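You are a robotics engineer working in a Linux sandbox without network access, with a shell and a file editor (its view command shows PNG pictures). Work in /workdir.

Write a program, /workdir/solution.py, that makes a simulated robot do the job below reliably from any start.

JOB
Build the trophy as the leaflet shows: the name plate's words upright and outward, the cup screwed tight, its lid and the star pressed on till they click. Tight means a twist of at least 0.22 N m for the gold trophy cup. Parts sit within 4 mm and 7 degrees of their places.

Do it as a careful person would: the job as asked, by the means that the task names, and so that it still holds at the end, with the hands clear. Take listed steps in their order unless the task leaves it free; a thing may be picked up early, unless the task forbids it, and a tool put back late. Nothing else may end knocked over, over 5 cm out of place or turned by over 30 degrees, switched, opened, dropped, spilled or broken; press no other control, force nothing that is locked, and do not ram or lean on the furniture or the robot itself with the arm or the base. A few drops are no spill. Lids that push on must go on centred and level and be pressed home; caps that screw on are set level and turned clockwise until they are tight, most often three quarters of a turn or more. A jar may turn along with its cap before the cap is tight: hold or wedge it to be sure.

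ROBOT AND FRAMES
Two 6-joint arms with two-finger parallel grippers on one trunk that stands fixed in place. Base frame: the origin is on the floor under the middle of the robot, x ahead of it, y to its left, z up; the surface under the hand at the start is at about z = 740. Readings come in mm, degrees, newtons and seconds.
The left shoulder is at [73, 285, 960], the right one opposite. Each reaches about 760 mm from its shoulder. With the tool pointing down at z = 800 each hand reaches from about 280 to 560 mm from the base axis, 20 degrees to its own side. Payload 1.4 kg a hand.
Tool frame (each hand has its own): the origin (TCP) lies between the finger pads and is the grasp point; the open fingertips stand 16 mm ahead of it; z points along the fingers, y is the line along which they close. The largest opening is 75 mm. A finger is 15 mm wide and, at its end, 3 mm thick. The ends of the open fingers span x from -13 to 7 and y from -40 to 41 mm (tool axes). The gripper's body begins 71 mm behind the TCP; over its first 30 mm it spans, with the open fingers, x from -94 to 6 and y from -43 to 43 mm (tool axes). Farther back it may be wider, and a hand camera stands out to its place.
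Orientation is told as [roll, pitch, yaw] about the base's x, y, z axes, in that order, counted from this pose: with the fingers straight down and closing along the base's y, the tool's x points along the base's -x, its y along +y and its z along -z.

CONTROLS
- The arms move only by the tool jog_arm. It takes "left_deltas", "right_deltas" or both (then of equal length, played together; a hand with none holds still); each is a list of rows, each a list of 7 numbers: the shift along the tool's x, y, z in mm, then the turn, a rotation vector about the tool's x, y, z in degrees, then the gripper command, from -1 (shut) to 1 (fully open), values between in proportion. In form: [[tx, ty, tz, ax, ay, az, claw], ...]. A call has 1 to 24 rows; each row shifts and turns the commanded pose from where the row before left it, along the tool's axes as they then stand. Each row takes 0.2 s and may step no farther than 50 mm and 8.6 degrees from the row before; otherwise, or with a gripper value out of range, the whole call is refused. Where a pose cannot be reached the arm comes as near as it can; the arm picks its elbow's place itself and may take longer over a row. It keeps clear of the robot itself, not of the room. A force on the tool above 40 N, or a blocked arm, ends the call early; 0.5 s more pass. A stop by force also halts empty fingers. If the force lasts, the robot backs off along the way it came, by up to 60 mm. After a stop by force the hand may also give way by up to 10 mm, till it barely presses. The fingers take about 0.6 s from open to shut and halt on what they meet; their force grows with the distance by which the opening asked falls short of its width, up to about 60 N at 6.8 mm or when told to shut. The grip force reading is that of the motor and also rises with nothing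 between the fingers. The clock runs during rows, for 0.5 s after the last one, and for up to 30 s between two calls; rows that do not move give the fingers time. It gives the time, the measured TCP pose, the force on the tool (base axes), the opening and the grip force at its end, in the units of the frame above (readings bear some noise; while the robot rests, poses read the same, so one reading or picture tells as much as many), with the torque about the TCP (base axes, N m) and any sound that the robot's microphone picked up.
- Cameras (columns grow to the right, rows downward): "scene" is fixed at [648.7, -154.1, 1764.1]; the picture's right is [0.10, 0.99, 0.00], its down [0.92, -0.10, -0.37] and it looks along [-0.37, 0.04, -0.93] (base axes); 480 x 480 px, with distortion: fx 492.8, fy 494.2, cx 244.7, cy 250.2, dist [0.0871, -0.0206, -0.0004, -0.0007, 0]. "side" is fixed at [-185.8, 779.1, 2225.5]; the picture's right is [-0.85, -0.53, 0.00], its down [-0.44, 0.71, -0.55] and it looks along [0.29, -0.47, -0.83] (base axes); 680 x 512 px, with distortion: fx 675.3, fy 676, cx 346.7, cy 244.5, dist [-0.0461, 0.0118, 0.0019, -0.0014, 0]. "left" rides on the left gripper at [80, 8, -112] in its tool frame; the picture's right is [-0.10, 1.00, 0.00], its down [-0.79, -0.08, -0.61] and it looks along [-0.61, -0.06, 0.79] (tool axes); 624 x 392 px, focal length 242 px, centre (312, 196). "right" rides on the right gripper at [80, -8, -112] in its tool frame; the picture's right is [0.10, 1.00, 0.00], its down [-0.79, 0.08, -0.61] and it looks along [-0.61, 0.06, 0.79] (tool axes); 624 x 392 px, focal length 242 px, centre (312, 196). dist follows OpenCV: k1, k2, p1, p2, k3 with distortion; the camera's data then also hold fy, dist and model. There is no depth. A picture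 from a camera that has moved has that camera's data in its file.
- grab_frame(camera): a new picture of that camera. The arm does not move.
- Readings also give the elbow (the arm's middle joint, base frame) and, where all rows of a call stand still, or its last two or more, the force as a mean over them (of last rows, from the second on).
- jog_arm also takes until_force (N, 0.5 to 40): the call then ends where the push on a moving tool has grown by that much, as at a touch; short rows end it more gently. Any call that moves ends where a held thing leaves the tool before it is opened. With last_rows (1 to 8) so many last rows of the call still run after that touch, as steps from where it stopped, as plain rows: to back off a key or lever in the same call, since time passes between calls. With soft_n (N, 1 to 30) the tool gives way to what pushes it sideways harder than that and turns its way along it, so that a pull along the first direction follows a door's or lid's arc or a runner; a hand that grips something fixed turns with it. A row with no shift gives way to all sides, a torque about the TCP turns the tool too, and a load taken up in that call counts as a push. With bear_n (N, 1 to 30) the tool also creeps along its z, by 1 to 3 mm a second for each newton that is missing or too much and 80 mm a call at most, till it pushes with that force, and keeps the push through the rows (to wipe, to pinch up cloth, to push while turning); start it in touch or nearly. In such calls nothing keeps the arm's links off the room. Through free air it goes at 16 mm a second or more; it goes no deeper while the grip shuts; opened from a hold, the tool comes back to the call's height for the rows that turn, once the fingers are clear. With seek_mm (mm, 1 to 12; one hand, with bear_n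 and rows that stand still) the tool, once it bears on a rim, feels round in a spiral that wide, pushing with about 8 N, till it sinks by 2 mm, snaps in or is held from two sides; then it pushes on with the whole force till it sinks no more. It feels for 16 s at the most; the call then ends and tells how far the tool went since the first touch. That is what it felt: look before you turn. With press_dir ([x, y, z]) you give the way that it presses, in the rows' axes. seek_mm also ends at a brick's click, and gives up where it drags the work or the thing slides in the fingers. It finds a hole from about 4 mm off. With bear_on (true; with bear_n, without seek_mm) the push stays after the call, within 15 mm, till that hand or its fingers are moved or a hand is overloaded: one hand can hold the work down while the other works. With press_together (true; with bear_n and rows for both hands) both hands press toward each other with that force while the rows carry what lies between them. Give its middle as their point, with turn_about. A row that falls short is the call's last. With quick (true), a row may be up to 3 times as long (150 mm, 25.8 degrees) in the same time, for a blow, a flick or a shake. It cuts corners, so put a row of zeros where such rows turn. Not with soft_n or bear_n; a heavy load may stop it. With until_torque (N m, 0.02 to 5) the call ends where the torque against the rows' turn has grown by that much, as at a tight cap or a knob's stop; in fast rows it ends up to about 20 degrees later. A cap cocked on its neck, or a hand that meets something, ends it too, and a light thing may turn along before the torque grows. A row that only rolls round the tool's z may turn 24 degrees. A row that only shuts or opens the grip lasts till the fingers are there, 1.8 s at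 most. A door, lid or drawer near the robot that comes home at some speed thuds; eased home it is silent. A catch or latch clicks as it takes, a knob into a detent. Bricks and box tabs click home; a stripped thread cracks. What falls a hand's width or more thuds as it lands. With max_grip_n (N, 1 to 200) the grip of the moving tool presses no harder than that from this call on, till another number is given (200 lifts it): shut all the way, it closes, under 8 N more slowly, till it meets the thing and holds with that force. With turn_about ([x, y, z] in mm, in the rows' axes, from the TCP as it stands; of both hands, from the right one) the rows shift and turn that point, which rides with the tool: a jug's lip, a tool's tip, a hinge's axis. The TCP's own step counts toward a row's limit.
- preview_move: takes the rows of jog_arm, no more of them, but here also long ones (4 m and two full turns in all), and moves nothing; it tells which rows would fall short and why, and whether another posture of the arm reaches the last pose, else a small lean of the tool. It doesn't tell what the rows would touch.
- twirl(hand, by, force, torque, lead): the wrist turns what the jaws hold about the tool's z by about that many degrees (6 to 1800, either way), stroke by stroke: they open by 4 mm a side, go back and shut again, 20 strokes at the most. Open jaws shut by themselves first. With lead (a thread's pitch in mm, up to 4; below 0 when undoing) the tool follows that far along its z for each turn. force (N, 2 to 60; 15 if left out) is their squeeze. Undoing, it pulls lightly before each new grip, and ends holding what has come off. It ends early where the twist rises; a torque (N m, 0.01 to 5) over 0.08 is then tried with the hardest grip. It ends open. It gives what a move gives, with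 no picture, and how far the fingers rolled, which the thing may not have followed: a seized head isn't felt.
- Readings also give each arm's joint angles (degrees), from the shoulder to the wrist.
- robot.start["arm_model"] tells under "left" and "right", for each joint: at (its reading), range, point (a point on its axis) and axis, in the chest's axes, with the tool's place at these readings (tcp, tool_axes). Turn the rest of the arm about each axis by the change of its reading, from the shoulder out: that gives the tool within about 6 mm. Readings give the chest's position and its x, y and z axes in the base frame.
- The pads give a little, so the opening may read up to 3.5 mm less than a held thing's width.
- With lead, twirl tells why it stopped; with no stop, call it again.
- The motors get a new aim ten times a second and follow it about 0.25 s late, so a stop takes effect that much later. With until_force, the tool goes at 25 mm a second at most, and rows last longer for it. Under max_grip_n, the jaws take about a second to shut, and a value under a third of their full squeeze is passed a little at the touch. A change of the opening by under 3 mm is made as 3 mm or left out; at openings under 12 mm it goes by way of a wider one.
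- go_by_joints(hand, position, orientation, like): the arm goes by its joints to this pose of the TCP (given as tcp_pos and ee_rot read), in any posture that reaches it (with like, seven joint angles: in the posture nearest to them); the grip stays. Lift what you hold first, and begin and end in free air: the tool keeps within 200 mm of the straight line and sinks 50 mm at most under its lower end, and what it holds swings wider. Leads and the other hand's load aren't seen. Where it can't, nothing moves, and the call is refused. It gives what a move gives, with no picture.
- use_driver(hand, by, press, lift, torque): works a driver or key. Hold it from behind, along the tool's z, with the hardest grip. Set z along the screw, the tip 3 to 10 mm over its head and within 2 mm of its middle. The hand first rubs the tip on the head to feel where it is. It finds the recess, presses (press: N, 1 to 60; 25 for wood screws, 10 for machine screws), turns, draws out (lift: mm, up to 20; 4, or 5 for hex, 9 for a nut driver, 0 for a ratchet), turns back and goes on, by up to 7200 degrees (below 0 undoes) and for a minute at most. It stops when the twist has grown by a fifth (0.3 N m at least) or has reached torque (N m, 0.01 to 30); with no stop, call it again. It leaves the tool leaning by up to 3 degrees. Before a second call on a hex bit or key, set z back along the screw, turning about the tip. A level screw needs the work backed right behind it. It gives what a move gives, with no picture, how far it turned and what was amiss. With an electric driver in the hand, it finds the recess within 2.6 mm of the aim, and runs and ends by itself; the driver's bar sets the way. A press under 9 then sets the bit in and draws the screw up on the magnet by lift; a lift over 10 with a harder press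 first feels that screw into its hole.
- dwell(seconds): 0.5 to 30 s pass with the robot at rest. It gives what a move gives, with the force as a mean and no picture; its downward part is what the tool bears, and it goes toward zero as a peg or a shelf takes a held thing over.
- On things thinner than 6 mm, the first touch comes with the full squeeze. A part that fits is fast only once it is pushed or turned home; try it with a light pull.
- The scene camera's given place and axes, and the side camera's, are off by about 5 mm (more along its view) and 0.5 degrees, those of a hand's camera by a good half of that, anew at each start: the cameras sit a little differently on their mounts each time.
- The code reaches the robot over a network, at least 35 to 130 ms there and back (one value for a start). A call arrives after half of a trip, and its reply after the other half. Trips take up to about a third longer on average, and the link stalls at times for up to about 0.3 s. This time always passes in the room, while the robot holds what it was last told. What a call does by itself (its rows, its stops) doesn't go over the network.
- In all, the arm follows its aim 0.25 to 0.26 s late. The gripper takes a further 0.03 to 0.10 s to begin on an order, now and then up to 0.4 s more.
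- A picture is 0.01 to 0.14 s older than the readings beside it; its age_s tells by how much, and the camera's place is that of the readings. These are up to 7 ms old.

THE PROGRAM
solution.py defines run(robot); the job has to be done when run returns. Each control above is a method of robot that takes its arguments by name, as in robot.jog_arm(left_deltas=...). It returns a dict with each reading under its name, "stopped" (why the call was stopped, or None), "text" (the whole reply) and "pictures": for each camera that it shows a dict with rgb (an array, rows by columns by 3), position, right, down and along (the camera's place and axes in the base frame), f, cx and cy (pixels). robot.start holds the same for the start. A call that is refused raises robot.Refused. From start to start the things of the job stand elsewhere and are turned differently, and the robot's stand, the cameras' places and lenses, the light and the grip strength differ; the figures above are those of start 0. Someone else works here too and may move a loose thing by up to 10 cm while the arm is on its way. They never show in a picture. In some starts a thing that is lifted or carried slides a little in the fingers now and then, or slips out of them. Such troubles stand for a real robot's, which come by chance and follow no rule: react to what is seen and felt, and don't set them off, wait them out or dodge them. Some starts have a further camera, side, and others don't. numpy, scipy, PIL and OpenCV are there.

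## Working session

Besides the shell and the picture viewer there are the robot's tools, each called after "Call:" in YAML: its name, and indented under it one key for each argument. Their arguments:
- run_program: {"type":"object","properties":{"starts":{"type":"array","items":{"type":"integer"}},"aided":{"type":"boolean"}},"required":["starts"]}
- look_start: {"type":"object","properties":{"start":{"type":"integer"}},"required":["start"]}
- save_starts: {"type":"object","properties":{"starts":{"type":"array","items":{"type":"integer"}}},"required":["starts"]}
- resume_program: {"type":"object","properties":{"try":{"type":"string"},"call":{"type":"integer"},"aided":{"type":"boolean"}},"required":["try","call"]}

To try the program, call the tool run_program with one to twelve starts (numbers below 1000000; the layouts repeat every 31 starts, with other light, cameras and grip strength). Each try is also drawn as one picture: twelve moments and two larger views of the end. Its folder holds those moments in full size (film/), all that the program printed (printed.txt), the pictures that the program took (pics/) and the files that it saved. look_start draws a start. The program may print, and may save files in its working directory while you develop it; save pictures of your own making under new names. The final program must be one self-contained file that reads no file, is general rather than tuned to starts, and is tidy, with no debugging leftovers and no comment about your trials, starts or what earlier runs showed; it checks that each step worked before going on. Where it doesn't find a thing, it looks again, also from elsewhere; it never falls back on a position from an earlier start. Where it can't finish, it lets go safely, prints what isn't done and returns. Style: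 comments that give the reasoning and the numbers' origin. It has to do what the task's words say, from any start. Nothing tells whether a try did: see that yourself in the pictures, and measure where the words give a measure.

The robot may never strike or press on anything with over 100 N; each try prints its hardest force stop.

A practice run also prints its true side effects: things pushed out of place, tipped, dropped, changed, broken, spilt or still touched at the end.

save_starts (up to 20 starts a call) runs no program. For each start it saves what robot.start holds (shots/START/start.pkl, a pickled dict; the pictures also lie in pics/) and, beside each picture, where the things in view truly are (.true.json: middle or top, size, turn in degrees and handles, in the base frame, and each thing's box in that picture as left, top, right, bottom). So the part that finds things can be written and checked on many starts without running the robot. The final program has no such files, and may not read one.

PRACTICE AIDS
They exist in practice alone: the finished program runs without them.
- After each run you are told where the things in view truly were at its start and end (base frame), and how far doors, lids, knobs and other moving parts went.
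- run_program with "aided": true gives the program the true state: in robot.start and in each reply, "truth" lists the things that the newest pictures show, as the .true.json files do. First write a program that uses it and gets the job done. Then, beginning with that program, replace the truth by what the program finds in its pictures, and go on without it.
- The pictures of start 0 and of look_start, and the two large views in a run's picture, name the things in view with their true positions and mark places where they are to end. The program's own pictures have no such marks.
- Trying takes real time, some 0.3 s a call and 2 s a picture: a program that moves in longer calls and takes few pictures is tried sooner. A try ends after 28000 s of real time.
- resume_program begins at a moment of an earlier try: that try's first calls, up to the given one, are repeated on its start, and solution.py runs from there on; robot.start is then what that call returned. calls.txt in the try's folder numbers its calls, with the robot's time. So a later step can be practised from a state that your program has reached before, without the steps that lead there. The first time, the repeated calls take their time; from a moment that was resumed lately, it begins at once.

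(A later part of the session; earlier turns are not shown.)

View /workdir/tmp/m.png

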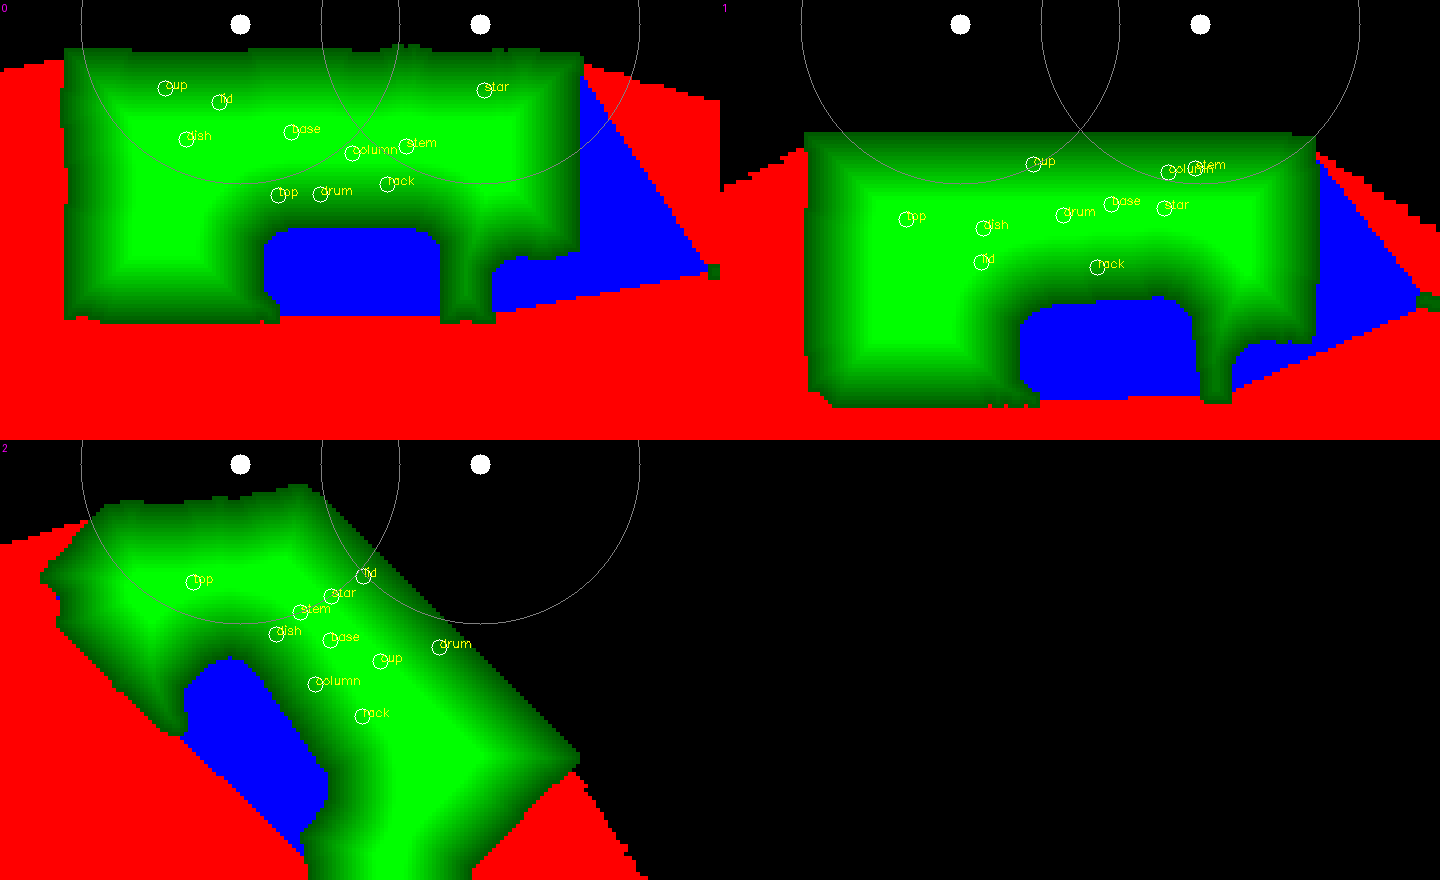

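```bash
cd /workdir && ls -lt ex*.py | head -20; for f in ex8.py ex10.py ex11.py ex12.py; do echo "== $f"; cat $f; done | cut -c1-260
```

```text
-rw-r--r-- 1 agent agent 1578 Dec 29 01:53 ex16.py
-rw-r--r-- 1 agent agent 1134 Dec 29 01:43 ex15.py
-rw-r--r-- 1 agent agent 1740 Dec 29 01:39 ex13.py
-rw-r--r-- 1 agent agent  991 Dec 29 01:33 ex14.py
-rw-r--r-- 1 agent agent 1062 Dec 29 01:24 ex12.py
-rw-r--r-- 1 agent agent 1020 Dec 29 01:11 ex11.py
-rw-r--r-- 1 agent agent  668 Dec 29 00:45 ex10.py
-rw-r--r-- 1 agent agent 1336 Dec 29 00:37 ex9.py
-rw-r--r-- 1 agent agent 1264 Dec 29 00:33 ex8.py
-rw-r--r-- 1 agent agent 1904 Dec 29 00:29 ex7.py
-rw-r--r-- 1 agent agent 2632 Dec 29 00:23 ex6.py
-rw-r--r-- 1 agent agent 1973 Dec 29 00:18 ex5.py
-rw-r--r-- 1 agent agent 1242 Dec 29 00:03 ex4.py
-rw-r--r-- 1 agent agent 1023 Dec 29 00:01 ex3.py
-rw-r--r-- 1 agent agent 1591 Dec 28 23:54 ex2.py
-rw-r--r-- 1 agent agent 2651 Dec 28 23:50 ex1.py
== ex8.py
def run(robot):
    h='right'; out=[]
    p=np.array([350.,-170,930]); R=tool(h,p,15)
    r=robot.go_by_joints(hand=h,position=list(p),orientation=list(map(float,rpy_of(R))))
    qc=ik(h,p,R)
    def go(tag,dq,n=1,still=0):
        nonlocal qc
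        P=[fk(h,qc+dq*u) for u in np.linspace(0,1,n+1)]; qc=qc+dq
        r=robot.jog_arm(right_deltas=[list(map(float,[*a[1].T@(b[0]-a[0]),*rv(a[1].T@b[1]),1])) for a,b in zip(P[:-1],P[1:])]+[[0,0,0,0,0,0,1]]*still)
        q=ik(h,np.array(r[h+'_tcp_pos']),rot_of(r[h+'_ee_rot']))
        out.append(dict(tag=tag,dq=dq,n=n,qc=qc.copy(),q=q,qr=np.array(r[h+'_joint angles'])[J],p=r[h+'_tcp_pos'],F=r[h+'_contact_force'],T=r[h+'_torque'],t=r['clock'],stop=r['stopped']))
    go('rest',np.zeros(6))
    s=np.array([1,1,-1,1,1,1.])
    for sg in (1,-1):
        for k in range(30): go('steps',s*.1*sg)
    for amp in (2,3,5):
        for n in (2,4,10):
            for k in range(4): go('swing',s*amp*(-1)**k,n)
    for amp in (.3,.5,1):
        for n in (1,3):
            go('pre',s*-3,3);go('pre',s*2.5,3)
            for k in range(4): go('on',s*amp,n)
            go('pre',-s*(4*amp-.5),3)
    go('pre',s*-3,3);go('pre',s*3,3)
    for k in range(4): go('rest',np.zeros(6),1,5)
    pickle.dump(out,open('fr.pkl','wb'))
== ex10.py
def run(robot):
    W={'r':robot.start}; L=H(robot,'left',W); R=H(robot,'right',W)
    TT.update({t['name']:t for t in robot.start['truth']})
    try:
        L.joints([280,330,1020],tool('left',[280,330],20))
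        for n,z,tilt,depth in [('white marble drum',757,15,82),('gold column dish',755,10,82),('blue column',797,10,112),('silver column top',759,10,50),('gold cup stem',768,20,33)]:
            pick(R,n,z,tilt)
            if not thread(R,n,tilt,909,depth): break
            R.grip(1); R.line(np.r_[R.pose()[0][:2],970]); print(tr(R,n),TT['trophy base']['centre'])
        n='gold trophy cup'; pick(R,n,792,0); thread(R,n,0,909,8)
    finally: save(robot)
== ex11.py
def run(robot):
    W={'r':robot.grab_frame(camera='scene')}; TT.update({t['name']:t for t in W['r']['truth']}); W['r']=robot.dwell(seconds=.5)
    L=H(robot,'left',W); R=H(robot,'right',W); n='gold trophy cup'
    try:
        tr(R,n); p=np.r_[rodxy()+[0.5,-3],957]
        def turn(a0,a1,step=8,**kw):
            k=int(abs(a1-a0)/step)+1
            R.follow([R.qfor(p,tool('right',p,0,u)) for u in np.linspace(a0,a1,k+1)[1:]],**kw)
        for k,F in enumerate([3,3,10,20]):
            a=45; R.joints(p+[0,0,35],tool('right',p,0,a)); R.line(p,tool('right',p,0,a),fix=1); R.grip(-1); p=R.pose()[0]
            R.F=np.array([0,0,-F])
            while a>-45:
                turn(a,a-10,step=3,free=False,still=2); a-=10; T=R.r['right_torque'][2]; t=tr(R,n)
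                print('   a',a,'lag6 %.2f'%(R.cmd-R.q())[5],'T',T,R.force(),R.pose()[0]-p,t['centre'][2],t['yaw'],TT['trophy base']['yaw'])
            R.F=np.zeros(3); turn(a,a+3,free=False)
            R.grip(1); R.line(p+[0,0,35])
    finally: save(robot)
== ex12.py
def run(robot):
    W={'r':robot.grab_frame(camera='scene')}; TT.update({t['name']:t for t in W['r']['truth']}); W['r']=robot.dwell(seconds=.5)
    L=H(robot,'left',W); R=H(robot,'right',W); n='gold cup lid'
    try:
        tr(R,n); R.joints([270,-280,1010],tool('right',[270,-280],10)); tr(R,n); TT[n]['centre'][1]-=3
        c=np.array(TT[n]['centre'],float); c[2]=775; Rr=tool('right',c,5); A=R
        A.line(c+[0,0,50],Rr,fix=1); A.line(c+[0,0,8],Rr,fix=1); A.line(c,Rr,step=3,fix=1); A.grip(-1); A.line(c+[0,0,60],Rr); A.line([c[0],c[1],1030],tool('right',c,10))
        thread(R,n,5,958,4,xy=np.array(TT['gold trophy cup']['centre'][:2],float),deep=4)
        q=R.q()
        for F in range(4,37,4):
            R.F=np.array([0,0,-F]); R.follow([q],free=False,still=3); t=tr(R,n); print(F,R.force(),R.pose()[0],t['centre'],t['tilt'],TT['trophy base']['centre'],TT['trophy base']['tilt'])
        for F in (24,12,0): R.F=np.array([0,0,-F]); R.follow([q],free=False)
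        R.grip(1); R.line(R.pose()[0]+[0,0,25]); print(tr(R,n))
    finally: save(robot)
```

```bash
cd /workdir && tail -40 runs/018_start0/printed.txt | cut -c1-220; echo; tail -30 runs/019_start0/printed.txt | cut -c1-220
```

```text
   a 5 lag6 1.78 T 0.13 [-0.8 -0.1  0.8] [ 0.4 -0.  -1.4] 929.0 152.0 -144.0
   a -5 lag6 1.63 T 0.13 [ 0.5 -0.8  0.6] [ 1.5 -1.  -1. ] 929.0 141.0 -148.0
   a -15 lag6 1.57 T 0.14 [2.7 1.9 4.1] [ 0.8 -0.9 -1.1] 929.0 131.0 -153.0
   a -25 lag6 1.68 T 0.16 [2.5 1.  4.5] [ 0.2 -0.8 -1.1] 929.0 121.0 -155.0
   a -35 lag6 1.43 T 0.07 [ 0.2 -0.5  2.1] [ 2.3 -2.  -1.2] 929.0 111.0 -161.0
   a -45 lag6 1.67 T 0.15 [-0.5  0.1  2.1] [-0.5 -1.8 -1.5] 929.0 101.0 -166.0
   opening 75.0 0.1
   opening 53.8 60.5
   a 35 lag6 1.16 T 0.14 [-1.  -1.2  0.2] [-0.1 -1.9 -1.5] 929.0 94.0 -172.0
   a 25 lag6 1.89 T 0.19 [-0.3 -1.6  2. ] [ 0.4 -1.3 -1.5] 929.0 84.0 -174.0
   a 15 lag6 1.61 T 0.2 [-1.3 -1.6  2.2] [-0.3 -0.5 -1.6] 929.0 74.0 -178.0
   a 5 lag6 1.87 T 0.22 [-0.8 -0.2  0.1] [ 0.3 -0.1 -0.9] 928.0 64.0 176.0
   a -5 lag6 2.26 T 0.2 [ 0.5 -0.6  0.1] [ 0.9 -0.5 -0.6] 928.0 54.0 175.0
   a -15 lag6 1.25 T 0.14 [1.1 0.7 1.9] [-0.5 -0.5 -0.8] 928.0 43.0 166.0
   a -25 lag6 1.98 T 0.17 [1.9 0.4 3.6] [ 1.1 -0.8 -1.2] 928.0 34.0 161.0
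   a -35 lag6 1.62 T 0.21 [1.1 0.8 2.8] [-0.3  0.4 -1.1] 928.0 23.0 153.0
   a -45 lag6 1.71 T 0.17 [-0.3 -0.4  2. ] [ 0.6 -1.  -1.3] 928.0 13.0 145.0
   opening 74.7 0.1
   opening 53.8 59.4
   a 35 lag6 2.18 T 0.21 [ 0.2 -0.9  9.8] [-0.2 -0.3 -2. ] 928.0 6.0 144.0
   a 25 lag6 2.59 T 0.32 [-0.3 -0.9  9.6] [-0.4 -0.6 -2.2] 928.0 -4.0 144.0
   a 15 lag6 2.58 T 0.29 [-1.5 -1.5  6.8] [-0.6 -0.9 -2.2] 928.0 -14.0 143.0
   a 5 lag6 2.56 T 0.33 [-1.5 -2.3  6.4] [-0.4 -1.5 -2.1] 928.0 -24.0 141.0
   a -5 lag6 2.46 T 0.3 [-1.1 -0.9  5.3] [ 0.1 -0.7 -1.7] 928.0 -34.0 134.0
   a -15 lag6 2.93 T 0.34 [1.2 1.1 9.6] [ 0.4 -0.3 -1.7] 928.0 -43.0 127.0
   a -25 lag6 2.62 T 0.25 [1.3 1.3 9.8] [ 0.5 -0.8 -1.9] 928.0 -54.0 120.0
   a -35 lag6 2.27 T 0.26 [1.6 0.2 8.2] [-0.5 -1.2 -1.9] 928.0 -64.0 111.0
   a -45 lag6 2.64 T 0.31 [0.5 0.  8. ] [-0.3 -2.2 -2.2] 928.0 -74.0 103.0
   opening 74.9 0.1
   opening 54.0 59.6
   a 35 lag6 4.23 T 0.6 [-1.2 -0.2 16.5] [ 0.8 -0.2 -2.3] 928.0 -79.0 103.0
   a 25 lag6 4.31 T 0.61 [-1.1 -0.9 15.8] [ 0.4 -1.9 -3.7] 928.0 -84.0 98.0
   a 15 lag6 4.01 T 0.55 [-1.7 -1.5 15.4] [ 0.8 -1.  -5. ] 928.0 -87.0 95.0
   a 5 lag6 3.85 T 0.57 [-0.7 -0.6 11. ] [-0.7 -2.4 -4.5] 928.0 -96.0 86.0
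   a -5 lag6 3.74 T 0.55 [-1.  -0.5 10.8] [-1.4 -2.1 -4.5] 928.0 -106.0 76.0
   a -15 lag6 4.37 T 0.62 [ 0.2  1.2 15.6] [-1.7 -3.9 -5. ] 928.0 -115.0 67.0
   a -25 lag6 4.54 T 0.69 [ 1.4  1.  15.9] [-4.7 -4.7 -5.1] 928.0 -125.0 57.0
   a -35 lag6 4.04 T 0.59 [-0.1  1.6 15.4] [-2.4 -4.  -5.2] 928.0 -135.0 47.0
   a -45 lag6 4.33 T 0.56 [-0.4  0.9 14.6] [-2.7 -3.3 -5.2] 928.0 -144.0 38.0
   opening 75.0 0.1

   opening 14.6 60.2
gold cup lid [array([-1.1, -6.4, 39.2]), array([-0.1, -6.3, 40.8]), array([ 0.2, -5.4, 40.7])] 1
  tap (0, 0) [1.9 0.3 7.9] [-0.5  0.7 -3. ] [1.5 0.3 1.7] [274.0, -102.0, 970.0] 1
  in [-0.2  0.8 -4.4] [0.1 0.  0.1] [274.0, -102.0, 970.0] 1
4 [-0.9 -0.3  4.1] [ 274.4 -106.8  992. ] [274.0, -102.0, 968.0] 1 [276.0, -104.0, 824.0] 0
8 [-0.3 -0.5  2.3] [ 274.3 -106.8  992.6] [274.0, -102.0, 968.0] 1 [276.0, -104.0, 824.0] 0
12 [-0.5 -0.2  3.9] [ 274.4 -106.9  992.1] [274.0, -102.0, 968.0] 1 [276.0, -104.0, 824.0] 0
16 [ 0.5 -0.3  8.8] [ 273.4 -105.6  991.5] [274.0, -102.0, 968.0] 1 [276.0, -104.0, 824.0] 0
20 [-0.2  0.3 12.5] [ 274.5 -107.3  991.1] [274.0, -102.0, 967.0] 1 [276.0, -104.0, 824.0] 0
24 [ 0.5 -0.3 15.5] [ 273.2 -105.5  990.6] [274.0, -102.0, 967.0] 1 [276.0, -104.0, 824.0] 0
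   TEXT heard: snap
28 [-0.5 -0.5 18.3] [ 274.1 -107.1  989. ] [274.0, -102.0, 967.0] 0 [276.0, -104.0, 824.0] 0
32 [-0.4 -0.1 22.4] [ 274.1 -107.2  988.5] [274.0, -102.0, 966.0] 0 [276.0, -104.0, 824.0] 0
36 [-0.7 -0.3 24.4] [ 274.1 -107.   987.5] [274.0, -102.0, 966.0] 0 [276.0, -104.0, 824.0] 0
   opening 75.0 0.1
{'name': 'gold cup lid', 'centre': [274.0, -102.0, 967.0], 'size': [56.0, 56.0, 30.0], 'yaw': -87.0, 'tilt': 0, 'foot_top_z': [952.0, 982.0]}
```

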